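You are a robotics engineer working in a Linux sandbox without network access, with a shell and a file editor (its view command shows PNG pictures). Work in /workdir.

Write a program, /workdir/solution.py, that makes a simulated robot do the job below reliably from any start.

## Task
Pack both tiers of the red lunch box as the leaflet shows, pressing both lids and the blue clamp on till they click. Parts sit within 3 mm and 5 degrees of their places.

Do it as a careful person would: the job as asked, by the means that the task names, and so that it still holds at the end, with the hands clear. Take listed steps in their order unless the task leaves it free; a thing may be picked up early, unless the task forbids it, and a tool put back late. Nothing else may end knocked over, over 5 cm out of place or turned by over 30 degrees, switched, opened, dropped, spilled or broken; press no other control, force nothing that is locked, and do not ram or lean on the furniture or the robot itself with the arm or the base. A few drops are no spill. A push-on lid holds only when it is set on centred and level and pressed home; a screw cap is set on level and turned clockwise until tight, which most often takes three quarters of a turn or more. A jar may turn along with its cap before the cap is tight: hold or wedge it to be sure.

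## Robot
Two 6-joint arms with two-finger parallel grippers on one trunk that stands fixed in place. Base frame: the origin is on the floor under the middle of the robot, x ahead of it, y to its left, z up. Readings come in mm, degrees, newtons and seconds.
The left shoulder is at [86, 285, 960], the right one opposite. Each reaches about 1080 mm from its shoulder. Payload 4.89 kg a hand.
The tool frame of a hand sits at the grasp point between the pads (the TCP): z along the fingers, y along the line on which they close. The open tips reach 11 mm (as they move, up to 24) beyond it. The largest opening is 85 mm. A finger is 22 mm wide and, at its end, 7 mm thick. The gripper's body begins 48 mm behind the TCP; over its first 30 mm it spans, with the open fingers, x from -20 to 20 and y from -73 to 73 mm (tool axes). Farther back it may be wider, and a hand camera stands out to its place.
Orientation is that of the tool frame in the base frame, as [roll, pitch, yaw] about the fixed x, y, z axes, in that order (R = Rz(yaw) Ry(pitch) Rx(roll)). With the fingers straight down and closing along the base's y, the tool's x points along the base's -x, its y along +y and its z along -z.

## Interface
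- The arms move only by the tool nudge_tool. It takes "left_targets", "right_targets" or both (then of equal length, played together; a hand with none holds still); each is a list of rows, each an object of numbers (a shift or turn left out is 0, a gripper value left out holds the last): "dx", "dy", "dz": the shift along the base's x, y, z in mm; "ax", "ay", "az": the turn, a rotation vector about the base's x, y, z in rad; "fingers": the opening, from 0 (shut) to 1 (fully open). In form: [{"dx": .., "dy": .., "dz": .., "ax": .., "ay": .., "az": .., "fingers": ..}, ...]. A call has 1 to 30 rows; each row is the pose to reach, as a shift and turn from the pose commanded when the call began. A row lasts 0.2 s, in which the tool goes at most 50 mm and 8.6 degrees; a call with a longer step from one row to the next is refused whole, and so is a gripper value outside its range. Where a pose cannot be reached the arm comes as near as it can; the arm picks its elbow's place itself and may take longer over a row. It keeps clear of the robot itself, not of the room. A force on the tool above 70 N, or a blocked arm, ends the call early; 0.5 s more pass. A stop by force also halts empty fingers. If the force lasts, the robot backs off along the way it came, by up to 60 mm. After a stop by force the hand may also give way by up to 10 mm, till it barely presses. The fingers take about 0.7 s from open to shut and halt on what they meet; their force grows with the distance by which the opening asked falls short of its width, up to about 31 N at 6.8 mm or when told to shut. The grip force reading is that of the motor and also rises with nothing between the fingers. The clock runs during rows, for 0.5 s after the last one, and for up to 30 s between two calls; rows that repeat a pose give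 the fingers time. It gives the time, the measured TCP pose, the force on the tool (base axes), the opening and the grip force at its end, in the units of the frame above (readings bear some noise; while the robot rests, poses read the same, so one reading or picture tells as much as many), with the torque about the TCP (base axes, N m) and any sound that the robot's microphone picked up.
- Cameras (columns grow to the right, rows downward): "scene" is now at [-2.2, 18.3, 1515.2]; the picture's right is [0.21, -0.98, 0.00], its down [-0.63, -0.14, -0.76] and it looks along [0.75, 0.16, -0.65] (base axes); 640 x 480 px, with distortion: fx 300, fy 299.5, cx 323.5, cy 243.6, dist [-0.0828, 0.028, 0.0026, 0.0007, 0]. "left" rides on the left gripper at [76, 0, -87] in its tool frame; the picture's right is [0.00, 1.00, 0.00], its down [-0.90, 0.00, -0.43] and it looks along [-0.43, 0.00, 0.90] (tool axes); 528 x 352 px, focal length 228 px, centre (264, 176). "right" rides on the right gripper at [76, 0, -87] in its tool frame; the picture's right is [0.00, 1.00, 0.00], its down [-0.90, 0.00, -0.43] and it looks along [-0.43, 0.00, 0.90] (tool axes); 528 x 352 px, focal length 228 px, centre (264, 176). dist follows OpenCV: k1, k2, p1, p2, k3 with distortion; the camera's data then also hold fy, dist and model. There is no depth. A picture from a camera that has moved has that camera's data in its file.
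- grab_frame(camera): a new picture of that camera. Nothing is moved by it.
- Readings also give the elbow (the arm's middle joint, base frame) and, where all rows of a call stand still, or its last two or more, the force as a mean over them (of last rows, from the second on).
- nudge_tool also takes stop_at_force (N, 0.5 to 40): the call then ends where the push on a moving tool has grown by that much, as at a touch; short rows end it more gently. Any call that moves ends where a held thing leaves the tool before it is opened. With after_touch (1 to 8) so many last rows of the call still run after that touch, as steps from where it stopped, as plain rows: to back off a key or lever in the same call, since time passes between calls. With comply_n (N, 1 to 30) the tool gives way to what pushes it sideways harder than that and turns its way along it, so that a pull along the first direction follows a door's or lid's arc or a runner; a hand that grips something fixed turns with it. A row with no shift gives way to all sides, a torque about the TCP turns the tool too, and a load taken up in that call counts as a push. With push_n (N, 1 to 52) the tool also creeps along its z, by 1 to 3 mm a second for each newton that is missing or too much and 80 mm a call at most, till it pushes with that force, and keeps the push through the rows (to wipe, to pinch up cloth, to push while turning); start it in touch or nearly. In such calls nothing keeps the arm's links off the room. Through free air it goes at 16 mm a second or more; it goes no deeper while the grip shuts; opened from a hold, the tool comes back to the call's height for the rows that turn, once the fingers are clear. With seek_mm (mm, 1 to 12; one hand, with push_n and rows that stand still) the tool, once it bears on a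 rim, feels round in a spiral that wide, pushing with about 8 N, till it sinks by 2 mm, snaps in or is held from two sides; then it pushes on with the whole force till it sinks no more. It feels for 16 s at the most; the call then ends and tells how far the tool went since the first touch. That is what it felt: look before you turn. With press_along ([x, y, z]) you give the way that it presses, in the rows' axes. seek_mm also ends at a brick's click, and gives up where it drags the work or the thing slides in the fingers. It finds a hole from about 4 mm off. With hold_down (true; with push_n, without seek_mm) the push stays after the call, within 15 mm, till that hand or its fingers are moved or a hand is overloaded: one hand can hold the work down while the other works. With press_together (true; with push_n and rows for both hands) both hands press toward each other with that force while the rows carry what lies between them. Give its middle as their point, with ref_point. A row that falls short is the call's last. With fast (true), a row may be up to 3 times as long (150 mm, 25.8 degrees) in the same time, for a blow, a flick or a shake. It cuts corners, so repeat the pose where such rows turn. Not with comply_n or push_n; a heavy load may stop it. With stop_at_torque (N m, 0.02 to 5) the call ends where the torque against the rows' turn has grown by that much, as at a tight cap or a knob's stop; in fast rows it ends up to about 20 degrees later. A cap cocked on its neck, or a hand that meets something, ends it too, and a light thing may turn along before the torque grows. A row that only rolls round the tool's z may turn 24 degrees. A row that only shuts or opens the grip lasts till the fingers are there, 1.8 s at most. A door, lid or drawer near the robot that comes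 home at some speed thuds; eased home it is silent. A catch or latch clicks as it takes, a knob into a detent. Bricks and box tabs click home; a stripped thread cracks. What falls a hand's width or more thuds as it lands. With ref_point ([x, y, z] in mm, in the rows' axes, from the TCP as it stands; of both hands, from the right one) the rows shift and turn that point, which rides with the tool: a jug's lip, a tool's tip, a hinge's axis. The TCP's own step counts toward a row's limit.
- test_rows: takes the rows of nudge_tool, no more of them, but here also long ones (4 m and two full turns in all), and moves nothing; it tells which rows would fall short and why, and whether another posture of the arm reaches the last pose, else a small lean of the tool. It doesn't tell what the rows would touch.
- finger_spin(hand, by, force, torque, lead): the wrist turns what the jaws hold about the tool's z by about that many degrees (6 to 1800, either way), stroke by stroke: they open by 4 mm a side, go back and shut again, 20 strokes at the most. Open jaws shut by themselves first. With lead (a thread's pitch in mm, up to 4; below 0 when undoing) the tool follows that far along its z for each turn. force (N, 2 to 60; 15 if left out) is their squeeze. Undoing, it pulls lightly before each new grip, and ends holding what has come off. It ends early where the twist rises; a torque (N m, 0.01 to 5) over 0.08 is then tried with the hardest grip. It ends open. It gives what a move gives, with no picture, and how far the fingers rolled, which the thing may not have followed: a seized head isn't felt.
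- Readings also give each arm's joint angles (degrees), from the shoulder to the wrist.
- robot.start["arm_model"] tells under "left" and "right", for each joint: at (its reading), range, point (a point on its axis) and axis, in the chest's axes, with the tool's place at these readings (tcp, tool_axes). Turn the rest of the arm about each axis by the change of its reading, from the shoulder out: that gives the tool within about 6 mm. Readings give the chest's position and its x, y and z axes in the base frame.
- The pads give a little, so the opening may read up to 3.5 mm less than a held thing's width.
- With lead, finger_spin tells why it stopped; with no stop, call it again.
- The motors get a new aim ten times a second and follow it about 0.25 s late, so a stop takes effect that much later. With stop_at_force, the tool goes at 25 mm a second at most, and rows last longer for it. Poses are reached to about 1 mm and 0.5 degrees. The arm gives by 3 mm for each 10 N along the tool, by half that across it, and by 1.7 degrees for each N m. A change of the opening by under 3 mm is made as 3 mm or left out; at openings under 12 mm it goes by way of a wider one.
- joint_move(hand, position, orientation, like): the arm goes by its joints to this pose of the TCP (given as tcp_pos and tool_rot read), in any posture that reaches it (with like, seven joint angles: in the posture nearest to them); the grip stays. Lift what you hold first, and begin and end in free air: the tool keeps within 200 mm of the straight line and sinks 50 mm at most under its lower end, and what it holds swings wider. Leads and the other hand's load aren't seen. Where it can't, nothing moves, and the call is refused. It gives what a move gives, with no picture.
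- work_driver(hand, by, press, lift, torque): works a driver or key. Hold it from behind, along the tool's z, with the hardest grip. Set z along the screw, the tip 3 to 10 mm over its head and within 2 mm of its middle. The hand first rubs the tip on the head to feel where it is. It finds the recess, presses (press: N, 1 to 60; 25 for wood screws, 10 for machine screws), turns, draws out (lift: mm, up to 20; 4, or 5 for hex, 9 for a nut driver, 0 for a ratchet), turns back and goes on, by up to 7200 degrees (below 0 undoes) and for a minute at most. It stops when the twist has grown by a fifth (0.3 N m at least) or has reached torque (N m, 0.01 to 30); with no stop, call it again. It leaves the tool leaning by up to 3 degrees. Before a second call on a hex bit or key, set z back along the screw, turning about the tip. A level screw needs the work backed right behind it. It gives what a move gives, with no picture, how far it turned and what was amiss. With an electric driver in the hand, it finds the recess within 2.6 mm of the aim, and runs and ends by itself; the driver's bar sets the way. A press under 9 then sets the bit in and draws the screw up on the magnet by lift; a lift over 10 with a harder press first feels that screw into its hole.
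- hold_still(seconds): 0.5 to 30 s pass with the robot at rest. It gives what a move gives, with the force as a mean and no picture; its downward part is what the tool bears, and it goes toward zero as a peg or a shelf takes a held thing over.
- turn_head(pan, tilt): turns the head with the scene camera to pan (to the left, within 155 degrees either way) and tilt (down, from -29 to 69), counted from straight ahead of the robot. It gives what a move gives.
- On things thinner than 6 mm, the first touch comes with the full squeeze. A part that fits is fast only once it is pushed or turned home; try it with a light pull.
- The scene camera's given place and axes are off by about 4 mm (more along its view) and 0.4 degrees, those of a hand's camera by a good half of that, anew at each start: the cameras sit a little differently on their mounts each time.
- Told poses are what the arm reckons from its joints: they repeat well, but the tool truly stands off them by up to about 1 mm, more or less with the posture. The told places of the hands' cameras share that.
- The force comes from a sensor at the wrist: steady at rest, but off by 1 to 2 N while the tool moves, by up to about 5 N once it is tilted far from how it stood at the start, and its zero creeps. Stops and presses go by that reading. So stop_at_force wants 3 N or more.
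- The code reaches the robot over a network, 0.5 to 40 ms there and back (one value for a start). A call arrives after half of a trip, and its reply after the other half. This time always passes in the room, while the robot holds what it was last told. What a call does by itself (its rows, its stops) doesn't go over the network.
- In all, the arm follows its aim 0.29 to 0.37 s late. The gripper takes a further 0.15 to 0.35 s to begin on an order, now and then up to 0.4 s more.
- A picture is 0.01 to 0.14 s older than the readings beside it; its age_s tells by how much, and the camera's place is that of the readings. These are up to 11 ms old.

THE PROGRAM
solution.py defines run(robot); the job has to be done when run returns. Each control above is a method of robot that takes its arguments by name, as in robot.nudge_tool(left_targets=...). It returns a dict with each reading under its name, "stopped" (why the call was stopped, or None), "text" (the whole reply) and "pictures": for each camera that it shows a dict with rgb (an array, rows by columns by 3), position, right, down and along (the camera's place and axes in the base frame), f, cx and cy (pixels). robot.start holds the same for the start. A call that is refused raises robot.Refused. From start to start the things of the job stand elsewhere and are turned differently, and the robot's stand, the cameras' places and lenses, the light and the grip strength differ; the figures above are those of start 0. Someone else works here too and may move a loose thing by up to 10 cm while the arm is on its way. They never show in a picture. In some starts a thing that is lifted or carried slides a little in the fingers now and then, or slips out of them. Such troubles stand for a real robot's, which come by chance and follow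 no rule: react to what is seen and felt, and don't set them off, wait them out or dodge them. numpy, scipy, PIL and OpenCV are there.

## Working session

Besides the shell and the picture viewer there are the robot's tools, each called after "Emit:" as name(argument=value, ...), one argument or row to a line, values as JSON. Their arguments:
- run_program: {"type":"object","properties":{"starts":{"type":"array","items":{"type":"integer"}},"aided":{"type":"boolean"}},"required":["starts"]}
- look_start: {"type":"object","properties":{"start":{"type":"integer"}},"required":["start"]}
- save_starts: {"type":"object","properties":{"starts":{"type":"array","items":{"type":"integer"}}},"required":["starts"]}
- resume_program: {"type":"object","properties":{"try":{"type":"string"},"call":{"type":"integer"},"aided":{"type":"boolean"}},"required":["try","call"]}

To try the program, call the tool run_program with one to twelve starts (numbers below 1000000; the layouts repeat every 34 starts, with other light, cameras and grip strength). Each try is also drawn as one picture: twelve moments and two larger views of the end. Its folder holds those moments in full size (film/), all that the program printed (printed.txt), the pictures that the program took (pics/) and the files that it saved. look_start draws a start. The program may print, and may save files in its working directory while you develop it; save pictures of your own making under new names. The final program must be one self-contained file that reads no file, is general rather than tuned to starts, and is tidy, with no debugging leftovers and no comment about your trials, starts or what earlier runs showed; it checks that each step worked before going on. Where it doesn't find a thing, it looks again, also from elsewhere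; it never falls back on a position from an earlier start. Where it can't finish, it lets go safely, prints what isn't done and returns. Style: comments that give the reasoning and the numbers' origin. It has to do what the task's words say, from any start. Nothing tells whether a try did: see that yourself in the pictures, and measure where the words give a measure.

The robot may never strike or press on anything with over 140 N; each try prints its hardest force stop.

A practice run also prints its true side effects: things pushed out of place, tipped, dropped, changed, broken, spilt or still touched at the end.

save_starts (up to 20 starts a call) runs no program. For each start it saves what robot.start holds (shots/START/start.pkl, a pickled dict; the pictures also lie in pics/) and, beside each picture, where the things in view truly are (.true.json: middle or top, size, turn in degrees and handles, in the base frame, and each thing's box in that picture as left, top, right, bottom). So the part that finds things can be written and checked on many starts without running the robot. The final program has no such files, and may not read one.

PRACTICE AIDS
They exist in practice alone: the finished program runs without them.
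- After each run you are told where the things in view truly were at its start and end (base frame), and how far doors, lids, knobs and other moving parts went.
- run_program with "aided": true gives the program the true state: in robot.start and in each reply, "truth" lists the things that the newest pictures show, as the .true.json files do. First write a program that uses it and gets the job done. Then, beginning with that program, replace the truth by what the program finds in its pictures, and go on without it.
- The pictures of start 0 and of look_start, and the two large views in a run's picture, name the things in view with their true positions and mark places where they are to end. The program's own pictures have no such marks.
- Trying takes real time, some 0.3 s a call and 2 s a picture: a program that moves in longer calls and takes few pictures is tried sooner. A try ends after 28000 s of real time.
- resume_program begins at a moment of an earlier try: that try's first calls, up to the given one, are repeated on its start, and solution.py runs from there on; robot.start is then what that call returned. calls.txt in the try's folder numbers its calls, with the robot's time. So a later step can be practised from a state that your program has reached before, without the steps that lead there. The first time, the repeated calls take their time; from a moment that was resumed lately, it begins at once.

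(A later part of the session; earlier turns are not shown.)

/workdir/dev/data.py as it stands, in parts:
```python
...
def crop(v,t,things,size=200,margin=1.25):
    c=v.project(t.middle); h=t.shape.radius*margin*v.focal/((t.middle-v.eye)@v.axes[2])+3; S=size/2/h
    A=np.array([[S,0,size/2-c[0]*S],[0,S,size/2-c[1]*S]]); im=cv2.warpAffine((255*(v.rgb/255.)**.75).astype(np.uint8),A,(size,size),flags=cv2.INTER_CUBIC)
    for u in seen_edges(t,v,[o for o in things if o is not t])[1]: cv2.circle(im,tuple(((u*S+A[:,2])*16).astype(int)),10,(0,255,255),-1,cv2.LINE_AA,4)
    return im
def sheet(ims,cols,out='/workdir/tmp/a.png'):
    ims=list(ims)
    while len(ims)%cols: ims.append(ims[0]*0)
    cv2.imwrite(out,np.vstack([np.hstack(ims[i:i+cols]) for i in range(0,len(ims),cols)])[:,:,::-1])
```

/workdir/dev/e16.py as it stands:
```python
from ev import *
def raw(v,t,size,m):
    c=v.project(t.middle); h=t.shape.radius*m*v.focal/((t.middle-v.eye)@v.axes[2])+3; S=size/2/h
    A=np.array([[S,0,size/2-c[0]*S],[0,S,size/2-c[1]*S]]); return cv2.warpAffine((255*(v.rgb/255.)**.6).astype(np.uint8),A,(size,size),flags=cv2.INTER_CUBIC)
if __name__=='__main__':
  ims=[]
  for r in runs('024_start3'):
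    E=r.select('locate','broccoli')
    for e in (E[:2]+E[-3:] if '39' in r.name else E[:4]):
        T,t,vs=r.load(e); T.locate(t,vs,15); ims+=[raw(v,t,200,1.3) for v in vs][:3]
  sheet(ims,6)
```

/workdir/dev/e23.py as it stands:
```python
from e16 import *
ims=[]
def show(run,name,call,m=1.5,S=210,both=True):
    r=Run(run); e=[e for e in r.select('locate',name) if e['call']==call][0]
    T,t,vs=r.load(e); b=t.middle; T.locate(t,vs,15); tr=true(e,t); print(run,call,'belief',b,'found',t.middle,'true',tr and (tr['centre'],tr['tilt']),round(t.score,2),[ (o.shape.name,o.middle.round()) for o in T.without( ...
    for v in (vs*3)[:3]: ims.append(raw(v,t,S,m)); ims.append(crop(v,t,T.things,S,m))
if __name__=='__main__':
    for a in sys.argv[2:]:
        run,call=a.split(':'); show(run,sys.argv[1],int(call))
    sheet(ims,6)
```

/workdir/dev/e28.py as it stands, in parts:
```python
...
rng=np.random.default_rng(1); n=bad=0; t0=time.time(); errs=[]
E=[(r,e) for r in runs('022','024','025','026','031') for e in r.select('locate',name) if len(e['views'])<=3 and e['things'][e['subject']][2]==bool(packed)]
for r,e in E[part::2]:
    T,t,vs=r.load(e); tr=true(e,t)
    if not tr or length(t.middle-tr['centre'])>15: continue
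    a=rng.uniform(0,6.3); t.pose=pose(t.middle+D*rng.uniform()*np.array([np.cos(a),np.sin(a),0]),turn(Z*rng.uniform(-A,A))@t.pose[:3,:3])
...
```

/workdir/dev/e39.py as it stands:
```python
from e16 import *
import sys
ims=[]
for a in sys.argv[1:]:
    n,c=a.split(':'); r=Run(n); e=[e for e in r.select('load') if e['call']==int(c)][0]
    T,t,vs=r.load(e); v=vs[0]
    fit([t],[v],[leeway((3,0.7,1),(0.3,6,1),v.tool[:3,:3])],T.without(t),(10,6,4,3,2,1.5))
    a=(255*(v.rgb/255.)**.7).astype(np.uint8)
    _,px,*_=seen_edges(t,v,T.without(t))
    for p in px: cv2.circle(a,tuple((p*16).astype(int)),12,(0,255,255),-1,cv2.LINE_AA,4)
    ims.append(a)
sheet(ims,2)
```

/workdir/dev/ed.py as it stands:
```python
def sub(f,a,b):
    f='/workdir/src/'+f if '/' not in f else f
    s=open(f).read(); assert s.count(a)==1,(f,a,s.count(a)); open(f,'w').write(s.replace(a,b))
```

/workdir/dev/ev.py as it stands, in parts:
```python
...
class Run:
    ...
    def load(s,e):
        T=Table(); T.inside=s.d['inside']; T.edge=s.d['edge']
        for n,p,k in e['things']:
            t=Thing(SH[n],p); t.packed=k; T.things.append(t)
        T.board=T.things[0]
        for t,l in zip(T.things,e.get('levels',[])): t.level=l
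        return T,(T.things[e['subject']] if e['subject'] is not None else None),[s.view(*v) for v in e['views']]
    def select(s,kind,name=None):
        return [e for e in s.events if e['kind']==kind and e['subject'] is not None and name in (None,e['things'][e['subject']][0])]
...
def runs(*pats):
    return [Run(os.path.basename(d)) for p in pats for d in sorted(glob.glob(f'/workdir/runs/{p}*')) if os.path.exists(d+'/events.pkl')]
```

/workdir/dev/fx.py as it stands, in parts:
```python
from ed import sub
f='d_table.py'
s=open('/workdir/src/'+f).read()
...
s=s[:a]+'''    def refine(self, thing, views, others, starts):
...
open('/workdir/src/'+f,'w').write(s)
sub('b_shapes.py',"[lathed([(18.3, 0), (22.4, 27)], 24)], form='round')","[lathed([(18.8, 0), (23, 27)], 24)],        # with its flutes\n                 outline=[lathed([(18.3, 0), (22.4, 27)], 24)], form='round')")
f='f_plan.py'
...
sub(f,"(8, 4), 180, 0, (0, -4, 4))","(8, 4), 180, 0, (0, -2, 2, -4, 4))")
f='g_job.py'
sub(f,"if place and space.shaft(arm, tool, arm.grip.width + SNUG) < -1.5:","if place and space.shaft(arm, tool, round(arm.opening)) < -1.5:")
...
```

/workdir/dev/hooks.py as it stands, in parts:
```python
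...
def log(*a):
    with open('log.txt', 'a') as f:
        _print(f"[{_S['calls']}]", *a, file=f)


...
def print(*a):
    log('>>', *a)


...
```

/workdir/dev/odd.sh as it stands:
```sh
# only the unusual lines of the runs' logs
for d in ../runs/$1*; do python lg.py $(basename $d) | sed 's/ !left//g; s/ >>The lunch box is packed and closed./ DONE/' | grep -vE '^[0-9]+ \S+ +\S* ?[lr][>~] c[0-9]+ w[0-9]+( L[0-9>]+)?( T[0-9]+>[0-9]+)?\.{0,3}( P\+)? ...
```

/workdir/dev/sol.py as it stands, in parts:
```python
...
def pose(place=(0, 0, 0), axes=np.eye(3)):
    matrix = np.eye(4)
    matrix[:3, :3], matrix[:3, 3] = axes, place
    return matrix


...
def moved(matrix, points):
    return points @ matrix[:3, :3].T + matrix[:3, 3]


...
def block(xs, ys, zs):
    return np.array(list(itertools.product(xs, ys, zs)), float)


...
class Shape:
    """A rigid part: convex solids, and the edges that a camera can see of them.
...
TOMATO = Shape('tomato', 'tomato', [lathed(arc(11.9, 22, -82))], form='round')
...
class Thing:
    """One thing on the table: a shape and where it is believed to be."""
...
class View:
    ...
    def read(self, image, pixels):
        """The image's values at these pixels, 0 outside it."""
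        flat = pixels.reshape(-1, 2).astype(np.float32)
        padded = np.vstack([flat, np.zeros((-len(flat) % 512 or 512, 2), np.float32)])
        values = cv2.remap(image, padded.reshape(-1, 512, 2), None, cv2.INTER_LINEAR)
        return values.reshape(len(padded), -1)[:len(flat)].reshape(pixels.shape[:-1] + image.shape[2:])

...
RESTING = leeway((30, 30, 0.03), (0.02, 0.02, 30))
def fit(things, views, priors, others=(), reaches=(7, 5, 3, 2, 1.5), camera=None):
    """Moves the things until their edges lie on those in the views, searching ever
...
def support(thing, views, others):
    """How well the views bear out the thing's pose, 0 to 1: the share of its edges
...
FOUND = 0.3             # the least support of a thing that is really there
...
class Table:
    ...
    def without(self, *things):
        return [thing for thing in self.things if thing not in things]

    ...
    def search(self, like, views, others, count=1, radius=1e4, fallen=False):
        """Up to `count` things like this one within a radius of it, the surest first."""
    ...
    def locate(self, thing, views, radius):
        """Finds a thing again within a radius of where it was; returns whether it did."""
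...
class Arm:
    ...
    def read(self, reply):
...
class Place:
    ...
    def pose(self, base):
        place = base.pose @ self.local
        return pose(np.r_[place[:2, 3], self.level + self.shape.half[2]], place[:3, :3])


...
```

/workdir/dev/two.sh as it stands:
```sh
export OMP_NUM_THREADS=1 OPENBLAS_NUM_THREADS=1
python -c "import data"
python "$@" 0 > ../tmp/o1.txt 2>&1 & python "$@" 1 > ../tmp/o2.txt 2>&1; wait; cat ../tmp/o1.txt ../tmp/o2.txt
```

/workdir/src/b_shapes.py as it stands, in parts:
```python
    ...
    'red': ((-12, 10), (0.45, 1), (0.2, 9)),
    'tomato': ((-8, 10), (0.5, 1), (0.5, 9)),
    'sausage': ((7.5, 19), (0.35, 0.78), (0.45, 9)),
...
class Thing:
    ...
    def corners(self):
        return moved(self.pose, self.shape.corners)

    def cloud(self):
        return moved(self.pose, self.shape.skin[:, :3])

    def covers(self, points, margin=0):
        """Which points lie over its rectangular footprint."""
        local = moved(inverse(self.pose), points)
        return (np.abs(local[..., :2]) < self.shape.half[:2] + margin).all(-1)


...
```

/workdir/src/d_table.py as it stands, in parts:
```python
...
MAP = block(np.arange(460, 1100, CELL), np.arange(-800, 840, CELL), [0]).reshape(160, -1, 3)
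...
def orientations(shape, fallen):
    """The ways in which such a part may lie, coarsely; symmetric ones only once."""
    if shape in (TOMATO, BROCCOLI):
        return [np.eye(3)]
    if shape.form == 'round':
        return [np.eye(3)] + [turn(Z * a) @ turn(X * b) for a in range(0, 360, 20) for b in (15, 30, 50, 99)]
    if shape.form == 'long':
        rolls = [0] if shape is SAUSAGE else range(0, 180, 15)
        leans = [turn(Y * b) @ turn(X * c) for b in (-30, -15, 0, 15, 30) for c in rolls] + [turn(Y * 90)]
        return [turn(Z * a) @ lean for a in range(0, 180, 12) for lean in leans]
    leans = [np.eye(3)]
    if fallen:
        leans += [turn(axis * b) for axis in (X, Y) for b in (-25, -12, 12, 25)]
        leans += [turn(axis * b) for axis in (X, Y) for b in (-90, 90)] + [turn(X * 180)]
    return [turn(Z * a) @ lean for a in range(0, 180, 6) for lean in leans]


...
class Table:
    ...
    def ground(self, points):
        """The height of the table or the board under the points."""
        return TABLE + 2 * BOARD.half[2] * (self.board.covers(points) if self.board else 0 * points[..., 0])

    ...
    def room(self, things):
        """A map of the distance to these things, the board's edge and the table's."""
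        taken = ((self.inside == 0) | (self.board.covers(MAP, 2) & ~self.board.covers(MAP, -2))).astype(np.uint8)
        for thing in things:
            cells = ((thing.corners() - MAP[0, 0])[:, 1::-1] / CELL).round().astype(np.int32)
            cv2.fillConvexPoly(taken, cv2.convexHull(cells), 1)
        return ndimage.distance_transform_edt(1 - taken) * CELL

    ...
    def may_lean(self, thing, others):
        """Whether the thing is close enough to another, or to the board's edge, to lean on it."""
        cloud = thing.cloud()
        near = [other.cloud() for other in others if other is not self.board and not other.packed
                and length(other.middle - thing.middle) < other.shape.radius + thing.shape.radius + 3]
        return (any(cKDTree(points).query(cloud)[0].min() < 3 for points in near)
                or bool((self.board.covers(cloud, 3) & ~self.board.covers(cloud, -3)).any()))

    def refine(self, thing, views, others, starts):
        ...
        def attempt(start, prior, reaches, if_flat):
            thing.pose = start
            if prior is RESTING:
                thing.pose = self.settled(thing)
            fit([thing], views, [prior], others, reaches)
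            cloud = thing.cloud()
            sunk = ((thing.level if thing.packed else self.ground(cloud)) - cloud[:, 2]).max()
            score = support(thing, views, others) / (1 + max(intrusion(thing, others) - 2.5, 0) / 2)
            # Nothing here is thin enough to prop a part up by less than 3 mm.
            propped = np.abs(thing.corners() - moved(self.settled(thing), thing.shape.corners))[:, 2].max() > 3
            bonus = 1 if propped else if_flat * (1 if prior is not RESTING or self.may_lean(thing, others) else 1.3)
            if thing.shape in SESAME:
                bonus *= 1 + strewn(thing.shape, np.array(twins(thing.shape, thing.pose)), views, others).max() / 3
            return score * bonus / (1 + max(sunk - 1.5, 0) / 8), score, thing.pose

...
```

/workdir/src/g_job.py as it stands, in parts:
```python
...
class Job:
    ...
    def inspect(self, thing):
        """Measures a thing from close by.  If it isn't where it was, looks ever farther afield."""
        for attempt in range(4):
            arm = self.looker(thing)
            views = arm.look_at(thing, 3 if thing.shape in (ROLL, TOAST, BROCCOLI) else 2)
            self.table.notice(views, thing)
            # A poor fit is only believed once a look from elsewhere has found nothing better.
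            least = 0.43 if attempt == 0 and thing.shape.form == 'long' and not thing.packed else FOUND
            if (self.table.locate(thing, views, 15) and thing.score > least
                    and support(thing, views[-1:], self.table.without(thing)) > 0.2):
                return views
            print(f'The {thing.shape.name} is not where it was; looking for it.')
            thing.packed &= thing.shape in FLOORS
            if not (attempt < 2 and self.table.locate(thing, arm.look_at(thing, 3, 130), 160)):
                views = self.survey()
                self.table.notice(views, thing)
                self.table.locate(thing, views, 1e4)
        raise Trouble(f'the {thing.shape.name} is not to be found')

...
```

View /workdir/tmp/a.png

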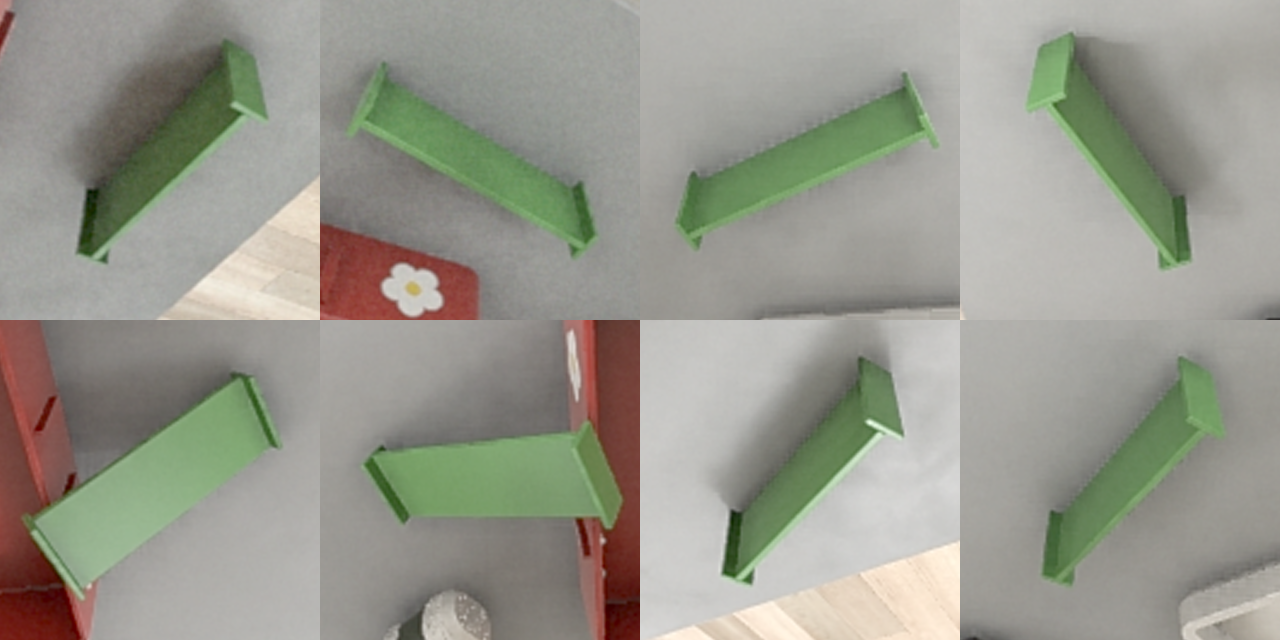

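```bash
cd /workdir/dev; python lg.py 033_start116 450 680 | cut -c1-180 | grep -v "follow\|let go"; python e23.py "salad cup" 033_start116:484 033_start116:514 2>&1 | cut -c1-200 | tail -3
```

```text
== 033_start116
[450] in hand s0.83 shift [ 0.1 -0.1 -0.1] turn [-0. -0.1 -0. ] opening 2.9 err [-0.4 -0.6 0.1] yaw -0.2 tilt 0/0
[460] press from 0.5: True 0.5/4N/0.0 0.4/8N/0.0 0.5/1N/0.1
[468] locate upper tier r15 True at [777.5 -46.3 808. ] s0.81 moved 0.6 err [-0.5 -0.3 0. ] yaw -0.3 tilt 0/0 
[468] check upper tier ok [-0.4 0.2 0. ] turn 0.1 
[475] locate salad cup r15 True at [ 576.5 -252.5 750.4] s0.46 moved 1.5 err [2.5 0.5 7.4] yaw 0.0 tilt 32/0 
[475] MOVE salad cup left -> place c1.5 g0.0 w45 lean 22>10 tilt 32>0
[486] close w45.0 True 44.7/3.9 44.7/4.2
[508] locate salad cup r15 True at [ 750.6 -111.4 807.2] s0.31 moved 20.5 err [-5.4 1.6 -5.8] yaw 0.0 tilt 0/80 
[508] check salad cup OFF [-4.8 19.8 0. ] turn 0.0 TRUE [-5.7 14.4 0. ] tilt 80
[508] >> Trying again: the salad cup cannot be gripped.
[513] locate salad cup r15 True at [ 751.8 -116.8 807.2] s0.37 moved 5.7 err [-4.2 -3.8 -5.8] yaw 0.0 tilt 0/80 
[513] check salad cup OFF [-10.1 17.8 0. ] turn 0.0 TRUE [-5.7 14.4 0. ] tilt 80
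[513] MOVE salad cup right -> place c1.9 g0.0 w45 lean 0>0 tilt 0>0
[567] close w45.0 False 47.6/0.0 41.5/0.1 41.5/0.1 41.5/0.1 40.3/0.3 40.3/0.1 40.3/0.1 39.7/0.3 39.7/0.0
[569] >> Trying again: the fingers missed the salad cup.
[575] locate salad cup r15 True at [ 760.3 -110.9 812.3] s0.44 moved 10.0 err [ 0.3 2.1 -0.7] yaw 0.0 tilt 14/80 
[575] check salad cup OFF [-3.8 10.2 5.1] turn 14.4 TRUE [-6.2 10.3 0. ] tilt 80
[575] MOVE salad cup right -> place c6.5 g0.0 w45 lean 4>10 tilt 14>0
[587] close w45.0 True 44.1/3.8 44.1/4.0
[598] stop 8.2 above; F [-0.3 0.1 -1.8] T [ 11.4 48.6 -22.4]
[599] >> Trying again: the salad cup met something on its way down.
[606] stop 7.7 above; F [ 0.2 -0.8 -0.7] T [-119.8 -20.4 10.9]
[615] locate salad cup r15 True at [ 661.2 -169.7 751.3] s0.46 moved 2.2 err [-1.8 -1.7 1.3] yaw 0.0 tilt 88/80 
[615] MOVE salad cup left -> [ 636. -112. 743.5] c10.7 g0.0 w45 lean 48>40 tilt 88>0
[628] close w45.0 True 44.4/4.5 44.4/4.2
[639] stop 4.1 above; F [-0.1 0.1 -1.8] T [ 19.3 90.1 -22.7]
[647] locate salad cup r15 True at [ 635.7 -113.7 743.5] s0.75 moved 3.9 err [ 0.7 -0.7 0.5] yaw 0.0 tilt 0/0 
[647] MOVE salad cup right -> place c1.1 g0.0 w45 lean 0>0 tilt 0>0
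[660] close w45.0 True 44.7/5.2 44.7/4.9
    r=Run(run); e=[e for e in r.select('locate',name) if e['call']==call][0]
                  ~~~~~~~~~~~~~~~~~~~~~~~~~~~~~~~~~~~~~~~~~~~~~~~~~~~~~~~^^^
IndexError: list index out of range
```

```bash
cd /workdir/dev; python e23.py "salad cup" 033_start116:475 033_start116:508 033_start116:575 033_start116:615 2>&1 | cut -c1-260 | tail -4
```

```text
033_start116 475 belief [ 576.15 -252.22  748.98] found [ 576.51 -252.51  750.36] true ([574.0, -253.0, 743.0], 0) 0.46 []
033_start116 508 belief [ 770.91 -108.61  808.2 ] found [ 750.61 -111.43  807.2 ] true ([756.0, -113.0, 813.0], 80) 0.31 []
033_start116 575 belief [ 753.48 -116.07  807.1 ] found [ 760.26 -110.89  812.33] true ([760.0, -113.0, 813.0], 80) 0.44 []
033_start116 615 belief [ 659.86 -167.96  751.17] found [ 661.23 -169.74  751.32] true ([663.0, -168.0, 750.0], 80) 0.46 []
```

View /workdir/tmp/a.png

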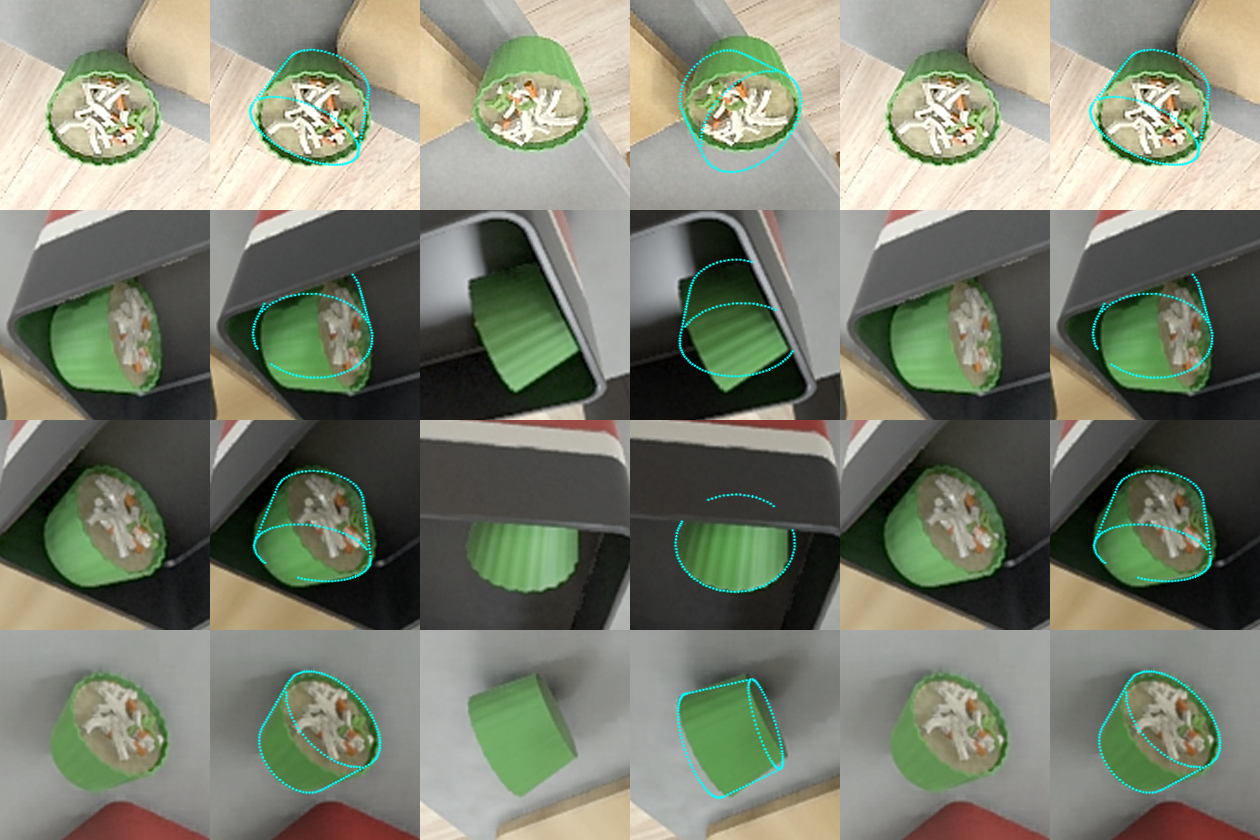

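```bash
cd /workdir/dev; cat > /tmp/p.py <<'E'
from ed import sub
sub('b_shapes.py', '''    def covers(self, points, margin=0):
        """Which points lie over its rectangular footprint."""
        local = moved(inverse(self.pose), points)
        return (np.abs(local[..., :2]) < self.shape.half[:2] + margin).all(-1)
''','''    def inset(self, points):
        """How far the points lie within its footprint, a rectangle with rounded corners."""
        radius = min(15, *self.shape.half[:2])
        beyond = np.abs(moved(inverse(self.pose), points)[..., :2]) - self.shape.half[:2] + radius
        return radius - np.linalg.norm(np.maximum(beyond, 0), axis=-1)

    def covers(self, points):
        return self.inset(points) > 0
''')
sub('d_table.py', "(self.board.covers(MAP, 2) & ~self.board.covers(MAP, -2))", "(np.abs(self.board.inset(MAP)) < 2)")
sub('d_table.py', "bool((self.board.covers(cloud, 3) & ~self.board.covers(cloud, -3)).any()))", "np.abs(self.board.inset(cloud)).min() < 3)")
sub('d_table.py', """            sunk = ((thing.level if thing.packed else self.ground(cloud)) - cloud[:, 2]).max()
""","""            under = thing.level if thing.packed else self.ground(cloud)
            sunk = np.minimum(under - cloud[:, 2], np.abs(self.board.inset(cloud))).max()
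""")
sub('d_table.py', "for b in (15, 30, 50, 99)]", "for b in (15, 30, 50, 81)]")
E
PYTHONPATH=. python /tmp/p.py; grep -n "covers(" ../src/*.py | cut -c1-150; sed -i "s/runs('022','024','025','026','031')/runs('025','026','031','033')/" e28.py; sed -i "s/len(e\['views'\])<=3 and e\['things'\]\[e\['subject'\]\]\[2\]==bool(packed)/len(e['views'])<=3 and packed in (2,e['things'][e['subject']][2])/; s/length(t.middle-tr\['centre'\])>15/length(t.middle-tr['centre'])>22/" e28.py; bash two.sh e28.py "salad cup" 2 3 5;  bash two.sh e28.py "stew cup" 2 3 5
```

```text
../src/b_shapes.py:154:    def covers(self, points):
../src/d_table.py:87:        return TABLE + 2 * BOARD.half[2] * (self.board.covers(points) if self.board else 0 * points[..., 0])
../src/d_table.py:98:                level = np.maximum(level, (other.middle[2] + height) * other.covers(points))
../src/d_table.py:114:                   if other.shape.form == 'flat' and other.shape is not LEAFLET and other.covers(there.middle)] + [TABLE])
033 116 508  s0.31 [-5.4  1.6 -5.8] y0 t0/80
salad cup 1 of 30 0.5s scores [0.49 0.59 0.73]
salad cup 0 of 31 0.5s scores [0.54 0.6  0.7 ]
stew cup 0 of 27 0.5s scores [0.57 0.59 0.68]
stew cup 0 of 28 0.4s scores [0.48 0.6  0.7 ]
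```

```bash
cd /workdir/dev; python - <<'E'
import glob,re,collections,numpy as np
d=collections.defaultdict(list)
for f in glob.glob('/workdir/runs/03[13]*/log.txt'):
    L=open(f).read().split('\n')
    for i,l in enumerate(L):
        m=re.search(r'locate (.*?) r15 True .* s(\d\.\d\d)',l)
        if m: d[m[1],'check' in L[i+1]].append(float(m[2]))
for k in sorted(d): print(k,len(d[k]),sorted(d[k])[:5],np.median(d[k]))
E
```

```text
('broccoli', False) 61 [0.61, 0.64, 0.64, 0.66, 0.66] 0.76
('broccoli', True) 37 [0.57, 0.59, 0.59, 0.6, 0.6] 0.7
('clamp', False) 26 [0.51, 0.51, 0.53, 0.54, 0.54] 0.59
('divider', False) 24 [0.33, 0.39, 0.56, 0.67, 0.72] 0.775
('divider', True) 18 [0.62, 0.63, 0.65, 0.66, 0.69] 0.775
('lunch box', False) 27 [0.69, 0.7, 0.7, 0.73, 0.74] 0.81
('omelette slice', False) 52 [0.45, 0.64, 0.65, 0.65, 0.67] 0.765
('omelette slice', True) 38 [0.59, 0.61, 0.63, 0.69, 0.69] 0.82
('red lid', False) 21 [0.67, 0.76, 0.76, 0.79, 0.8] 0.85
('rice roll', False) 70 [0.58, 0.58, 0.6, 0.61, 0.65] 0.78
('rice roll', True) 60 [0.42, 0.44, 0.46, 0.46, 0.48] 0.635
('salad cup', False) 22 [0.46, 0.46, 0.49, 0.65, 0.65] 0.73
('salad cup', True) 23 [0.31, 0.37, 0.44, 0.51, 0.54] 0.64
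('sausage', False) 47 [0.55, 0.58, 0.65, 0.67, 0.67] 0.75
('sausage', True) 50 [0.44, 0.48, 0.48, 0.48, 0.5] 0.63
('stew cup', False) 18 [0.62, 0.66, 0.68, 0.68, 0.69] 0.735
('stew cup', True) 22 [0.48, 0.54, 0.56, 0.58, 0.59] 0.65
('toast finger', False) 46 [0.53, 0.56, 0.57, 0.61, 0.61] 0.66
('toast finger', True) 43 [0.5, 0.51, 0.54, 0.55, 0.59] 0.69
('tomato', False) 46 [0.46, 0.47, 0.48, 0.5, 0.51] 0.585
('tomato', True) 45 [0.3, 0.34, 0.36, 0.38, 0.39] 0.49
('upper tier', False) 20 [0.59, 0.61, 0.62, 0.64, 0.67] 0.755
('upper tier', True) 18 [0.56, 0.58, 0.62, 0.64, 0.68] 0.73
('white lid', False) 20 [0.58, 0.64, 0.71, 0.73, 0.73] 0.85
```

```bash
cd /workdir/dev; cat > /tmp/p.py <<'E'
from ed import sub
sub('g_job.py', """            # A poor fit is only believed once a look from elsewhere has found nothing better.
            least = 0.43 if attempt == 0 and thing.shape.form == 'long' and not thing.packed else FOUND
""","""            # A poor fit is only believed once looks from elsewhere have found nothing better.
            least = FOUND if thing.shape is TOMATO else 0.42 - 0.04 * attempt
""")
E
PYTHONPATH=. python /tmp/p.py; A=$(grep -H "locate tomato r15 True" ../runs/03[13]*/log.txt | grep "s0\.3" | sed 's/..\/runs\///; s/\/log.txt:\[/:/; s/\].*//' | head -5); echo $A; python e23.py tomato $A | cut -c1-170
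```

```text
031_start103:1003 031_start103:1018 031_start103:1092 031_start106:1086 033_start115:1159
031_start103 1003 belief [739.06  92.32 804.89] found [735.6   92.44 804.49] true ([736.0, 92.0, 804.0], 77) 0.34 [('stew cup', array([775.,  87., 808.]))]
031_start103 1018 belief [734.81  90.4  804.45] found [735.9   91.27 804.49] true ([736.0, 91.0, 804.0], 77) 0.3 [('stew cup', array([774.,  86., 807.]))]
031_start103 1092 belief [738.32  90.8  805.03] found [733.72  90.79 804.49] true ([735.0, 91.0, 804.0], 77) 0.39 [('stew cup', array([773.,  85., 808.]))]
031_start106 1086 belief [721.96 132.18 804.13] found [722.42 131.21 804.49] true ([722.0, 131.0, 804.0], 0) 0.36 [('salad cup', array([758., 135., 808.]))]
033_start115 1159 belief [725.79 164.29 804.07] found [726.18 164.3  804.49] true ([726.0, 165.0, 804.0], 0) 0.38 [('salad cup', array([760., 172., 808.]))]
```

View /workdir/tmp/a.png

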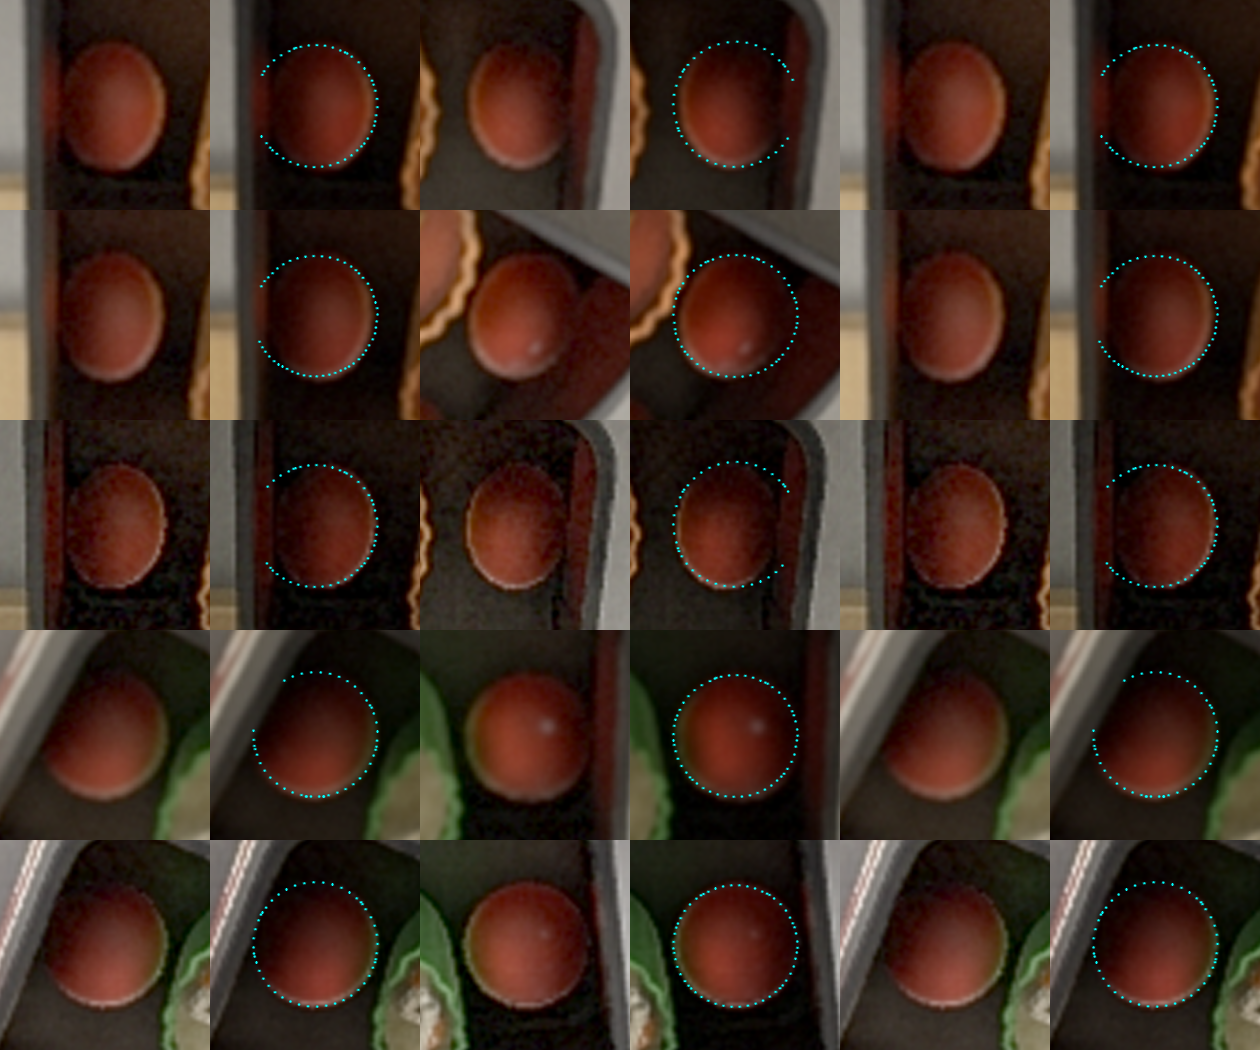

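```bash
cd /workdir/dev; bash two.sh e28.py "tomato" 2 3 5; sed -i "s/'tomato': ((-8, 10), (0.5, 1), (0.5, 9))/'tomato': ((-8, 10), (0.5, 1), (0.28, 9))/" ../src/b_shapes.py; bash two.sh e28.py "tomato" 2 3 5
```

```text
tomato 0 of 59 0.2s scores [0.3  0.41 0.55]
031 103 911  s0.47 [ 0.7  2.7 -0.2] y0 t0/77
031 103 1123  s0.54 [ 2.  -1.9 -0.2] y0 t0/77
tomato 2 of 58 0.2s scores [0.34 0.45 0.58]
tomato 0 of 59 0.2s scores [0.45 0.53 0.62]
031 103 911  s0.47 [ 0.7  2.7 -0.2] y0 t0/77
031 103 1123  s0.54 [ 2.  -1.9 -0.2] y0 t0/77
tomato 2 of 58 0.2s scores [0.48 0.53 0.62]
```

```bash
cd /workdir/dev; cat > /tmp/p.py <<'E'
from ed import sub
sub('g_job.py', """            least = FOUND if thing.shape is TOMATO else 0.42 - 0.04 * attempt
            if (self.table.locate(thing, views, 15) and thing.score > least
""","""            if (self.table.locate(thing, views, 15) and thing.score > 0.42 - 0.04 * attempt
""")
E
PYTHONPATH=. python /tmp/p.py; for r in 031_start102:1108 031_start109:1050 033_start113:1027 033_start120:1131; do c=${r#*:}; python lg.py ${r%:*} $((c-12)) $((c+40)) | cut -c1-150; done; python e39.py 031_start102:1108 031_start109:1050 033_start113:1027 033_start120:1131
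```

```text
== 031_start102
[1099] locate clamp r15 True at [1031.5 356.9 787.5] s0.54 moved 1.1 (no truth) 
[1099] MOVE clamp left -> place c10.0 g7.0 w50 lean 20>20 tilt 0>0
[1105] close w50.0 True 46.9/37.0 
[1108] in hand s0.52 shift [-4. -0.6 3.9] turn [-0.5 -2.3 0.4] opening 46.9 (no truth)
[1108] follow red lid s0.57 moved [-0.9 -0.1 -0. ] 0.66 (no truth)
[1120] feel at [-0.2 -0.8 0.1] above 88.2 lever [31.4 38.5] F 4.5 -> [ 0.8 -0. -0. ]
[1132] feel at [ 0.1 -0.5 0.1] above 87.9 lever [96.7 4.7] F 0.5 -> [1.2 0.2 0.1]
[1146] feel at [ 1.1 -0.3 0.1] above 24.1 lever [51. 26.5] F 4.6 -> [ 1.1 -0. -0.1]
== 031_start109
[1041] locate clamp r15 True at [978.6 301. 787.5] s0.62 moved 0.1 (no truth) 
[1041] MOVE clamp left -> place c7.8 g6.5 w50 lean 10>10 tilt 0>0
[1047] close w50.0 True 46.8/37.1 
[1050] in hand s0.52 shift [0. 0. 0.] turn [0. 0. 0.] opening 46.8 (no truth)
[1050] >> Trying again: the clamp does not sit in the hand as it should.
[1052] let go at bottom 0.2 F [-0.4 -0.3 2.4] opening 46.8>66.0
[1059] locate clamp r15 True at [912.3 228.3 787.5] s0.59 moved 0.7 (no truth) 
[1059] MOVE clamp left -> place c2.1 g1.1 w8 lean 0>0 tilt 0>0
[1065] close w8.0 True 8.0/38.3 
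[1068] in hand s0.63 shift [-0.1 -0. 0.1] turn [ 0. -0.6 0.2] opening 8.0 (no truth)
[1068] follow red lid s0.58 moved [ 0.8 -0.5 -0. ] -0.02 (no truth)
[1083] ! snap 
[1084] press from 1.8: True 1.7/5N/0.1 1.7/8N/0.1 1.6/12N/0.2 1.5/16N/0.3 0.4/18N/0.3 0.5/1N/0.0
[1084] let go at bottom 15.1 F [-0.1 -0.8 1.1] opening 8.0>24.0
[1086] >> The lunch box is packed and closed.
[1087] END 2167.8 pics 187 real 905 cpu 143
== 033_start113
[1018] locate clamp r15 True at [999.2 311.9 787.5] s0.67 moved 0.5 (no truth) 
[1018] MOVE clamp left -> [928. 312. 787.5] c7.7 g6.0 w50 lean 10>10 tilt 0>0
[1024] close w50.0 True 47.3/32.2 
[1027] in hand s0.54 shift [0. 0. 0.] turn [0. 0. 0.] opening 47.3 (no truth)
[1027] >> Trying again: the clamp does not sit in the hand as it should.
[1029] let go at bottom 0.3 F [-2.7 -0.1 1.3] opening 47.3>66.0
[1036] locate clamp r15 True at [924.1 308.3 787.5] s0.59 moved 0.6 (no truth) 
[1036] MOVE clamp left -> place c2.0 g1.1 w8 lean 0>0 tilt 0>0
[1042] close w8.0 True 8.1/32.8 
[1045] in hand s0.61 shift [0.5 0.1 0.8] turn [0. 0.7 0. ] opening 8.1 (no truth)
[1045] follow red lid s0.54 moved [ 0.6 -0.2 -0. ] 0.33 (no truth)
[1060] ! snap 
[1061] press from 1.5: True 1.4/6N/0.2 1.3/9N/0.1 1.2/13N/0.1 1.1/17N/0.1 0.3/17N/0.1 0.5/2N/0.3
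[1061] let go at bottom 15.3 F [-2.2 1.1 2. ] opening 8.1>24.0
[1063] >> The lunch box is packed and closed.
[1064] END 2114.5 pics 203 real 884 cpu 119
== 033_start120
[1122] locate clamp r15 True at [984.1 339.6 787.5] s0.53 moved 0.3 (no truth) 
[1122] MOVE clamp left -> [932. 360. 787.5] c6.8 g6.0 w50 lean 10>10 tilt 0>0
[1128] close w50.0 True 46.7/41.6 
[1131] in hand s0.41 shift [0. 0. 0.] turn [0. 0. 0.] opening 46.7 (no truth)
[1131] >> Trying again: the clamp does not sit in the hand as it should.
[1133] let go at bottom -0.1 F [-0.6 -0.5 2.1] opening 46.7>66.0
[1140] locate clamp r15 True at [927.8 355.7 787.5] s0.51 moved 0.3 (no truth) 
[1140] MOVE clamp left -> place c2.0 g1.1 w8 lean 0>0 tilt 0>0
[1146] close w8.0 True 8.1/41.7 
[1149] in hand s0.51 shift [0. 0. 0.] turn [0. 0. 0.] opening 8.1 (no truth)
[1149] >> Trying again: the clamp does not sit in the hand as it should.
[1151] let go at bottom 8.2 F [-1. 0.3 3.7] opening 8.1>24.0
[1159] locate clamp r15 True at [776.6 223.5 787.5] s0.55 moved 8.2 (no truth) 
[1159] MOVE clamp left -> place c4.0 g1.1 w8 lean 10>10 tilt 0>0
[1166] close w8.0 True 8.1/41.8 
[1169] in hand s0.56 shift [ 1.6 0.2 -0.1] turn [-0.1 -0.1 -0. ] opening 8.1 (no truth)
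[1169] follow red lid s0.50 moved [ 1.4 -0.6 0. ] -0.09 (no truth)
```

View /workdir/tmp/a.png

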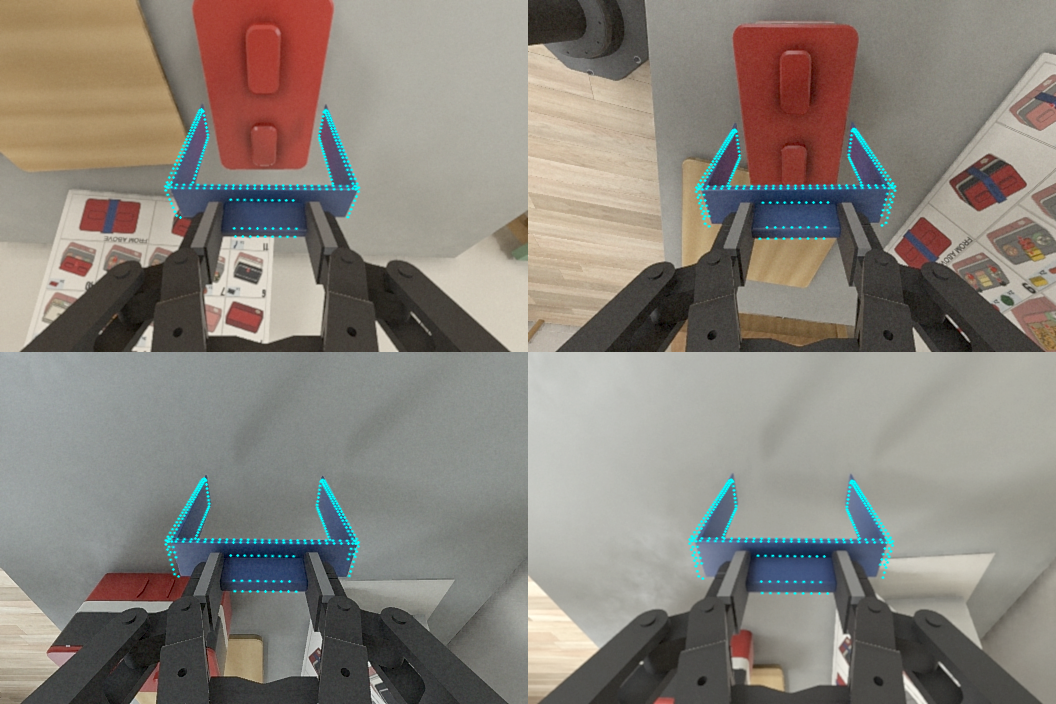

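```bash
cd /workdir/dev; cat > e45.py <<'E'
from e16 import *
def mk(w,wb,t,d,h,hl,hw,H,tb):
    legs=[np.array([(s*(x-k),y,z) for x,z in ((wb,0),(w,h-tb)) for k in (0,t) for y in (-d,d)]) for s in (-1,1)]
    return Shape('clamp','blue',[block((-w,w),(-d,d),(h-tb,h)),block((-hl,hl),(-hw,hw),(h,H))]+legs)
D=[]
for r in runs('031','033'):
    for e in r.select('locate','clamp')[:1]:
        T,t,vs=r.load(e); T.locate(t,vs,15); D.append((T.without(t),t.pose,vs))
def score(p):
    sh=mk(*p); s=[]
    for o,P,vs in D:
        t=Thing(sh,pose((*P[:2,3],730+sh.half[2]),P[:3,:3])); fit([t],vs,[RESTING],o,(2,1.5)); s.append(support(t,vs,o))
    return np.mean(s)
p=np.array([55.5,55.5,2.5,14,95,25,4,115,2.5]); best=score(p); print(best)
for step in (1,0.5):
  for rep in range(2):
    for k in range(len(p)):
        for sg in (1,-1):
            ok=False
            while True:
                q=p.copy(); q[k]+=sg*step; s=score(q)
                if s>best+0.001: p,best,ok=q,s,True
                else: break
            if ok: break
    print(p,best,flush=True)
sh=mk(*p); ims=[]
for o,P,vs in D[:3]:
    t=Thing(sh,pose((*P[:2,3],730+sh.half[2]),P[:3,:3])); fit([t],vs,[RESTING],o,(2,1.5))
    for v in vs: ims+=[raw(v,t,330,.9),crop(v,t,o,330,.9)]
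sheet(ims,4)
E
python e45.py
```

```text
0.584577322118422
[ 55.5  55.5   1.5  14.   95.   24.    3.  115.    2.5] 0.6397414569107798
[ 55.5  55.5   1.5  14.   94.   24.    3.  115.    2.5] 0.6481615847992549
[ 55.5  55.5   2.   14.   94.5  24.5   2.5 115.    2.5] 0.6661309018256791
[ 55.5  55.5   2.   14.   94.5  24.5   2.5 115.    2.5] 0.6661309018256791
```

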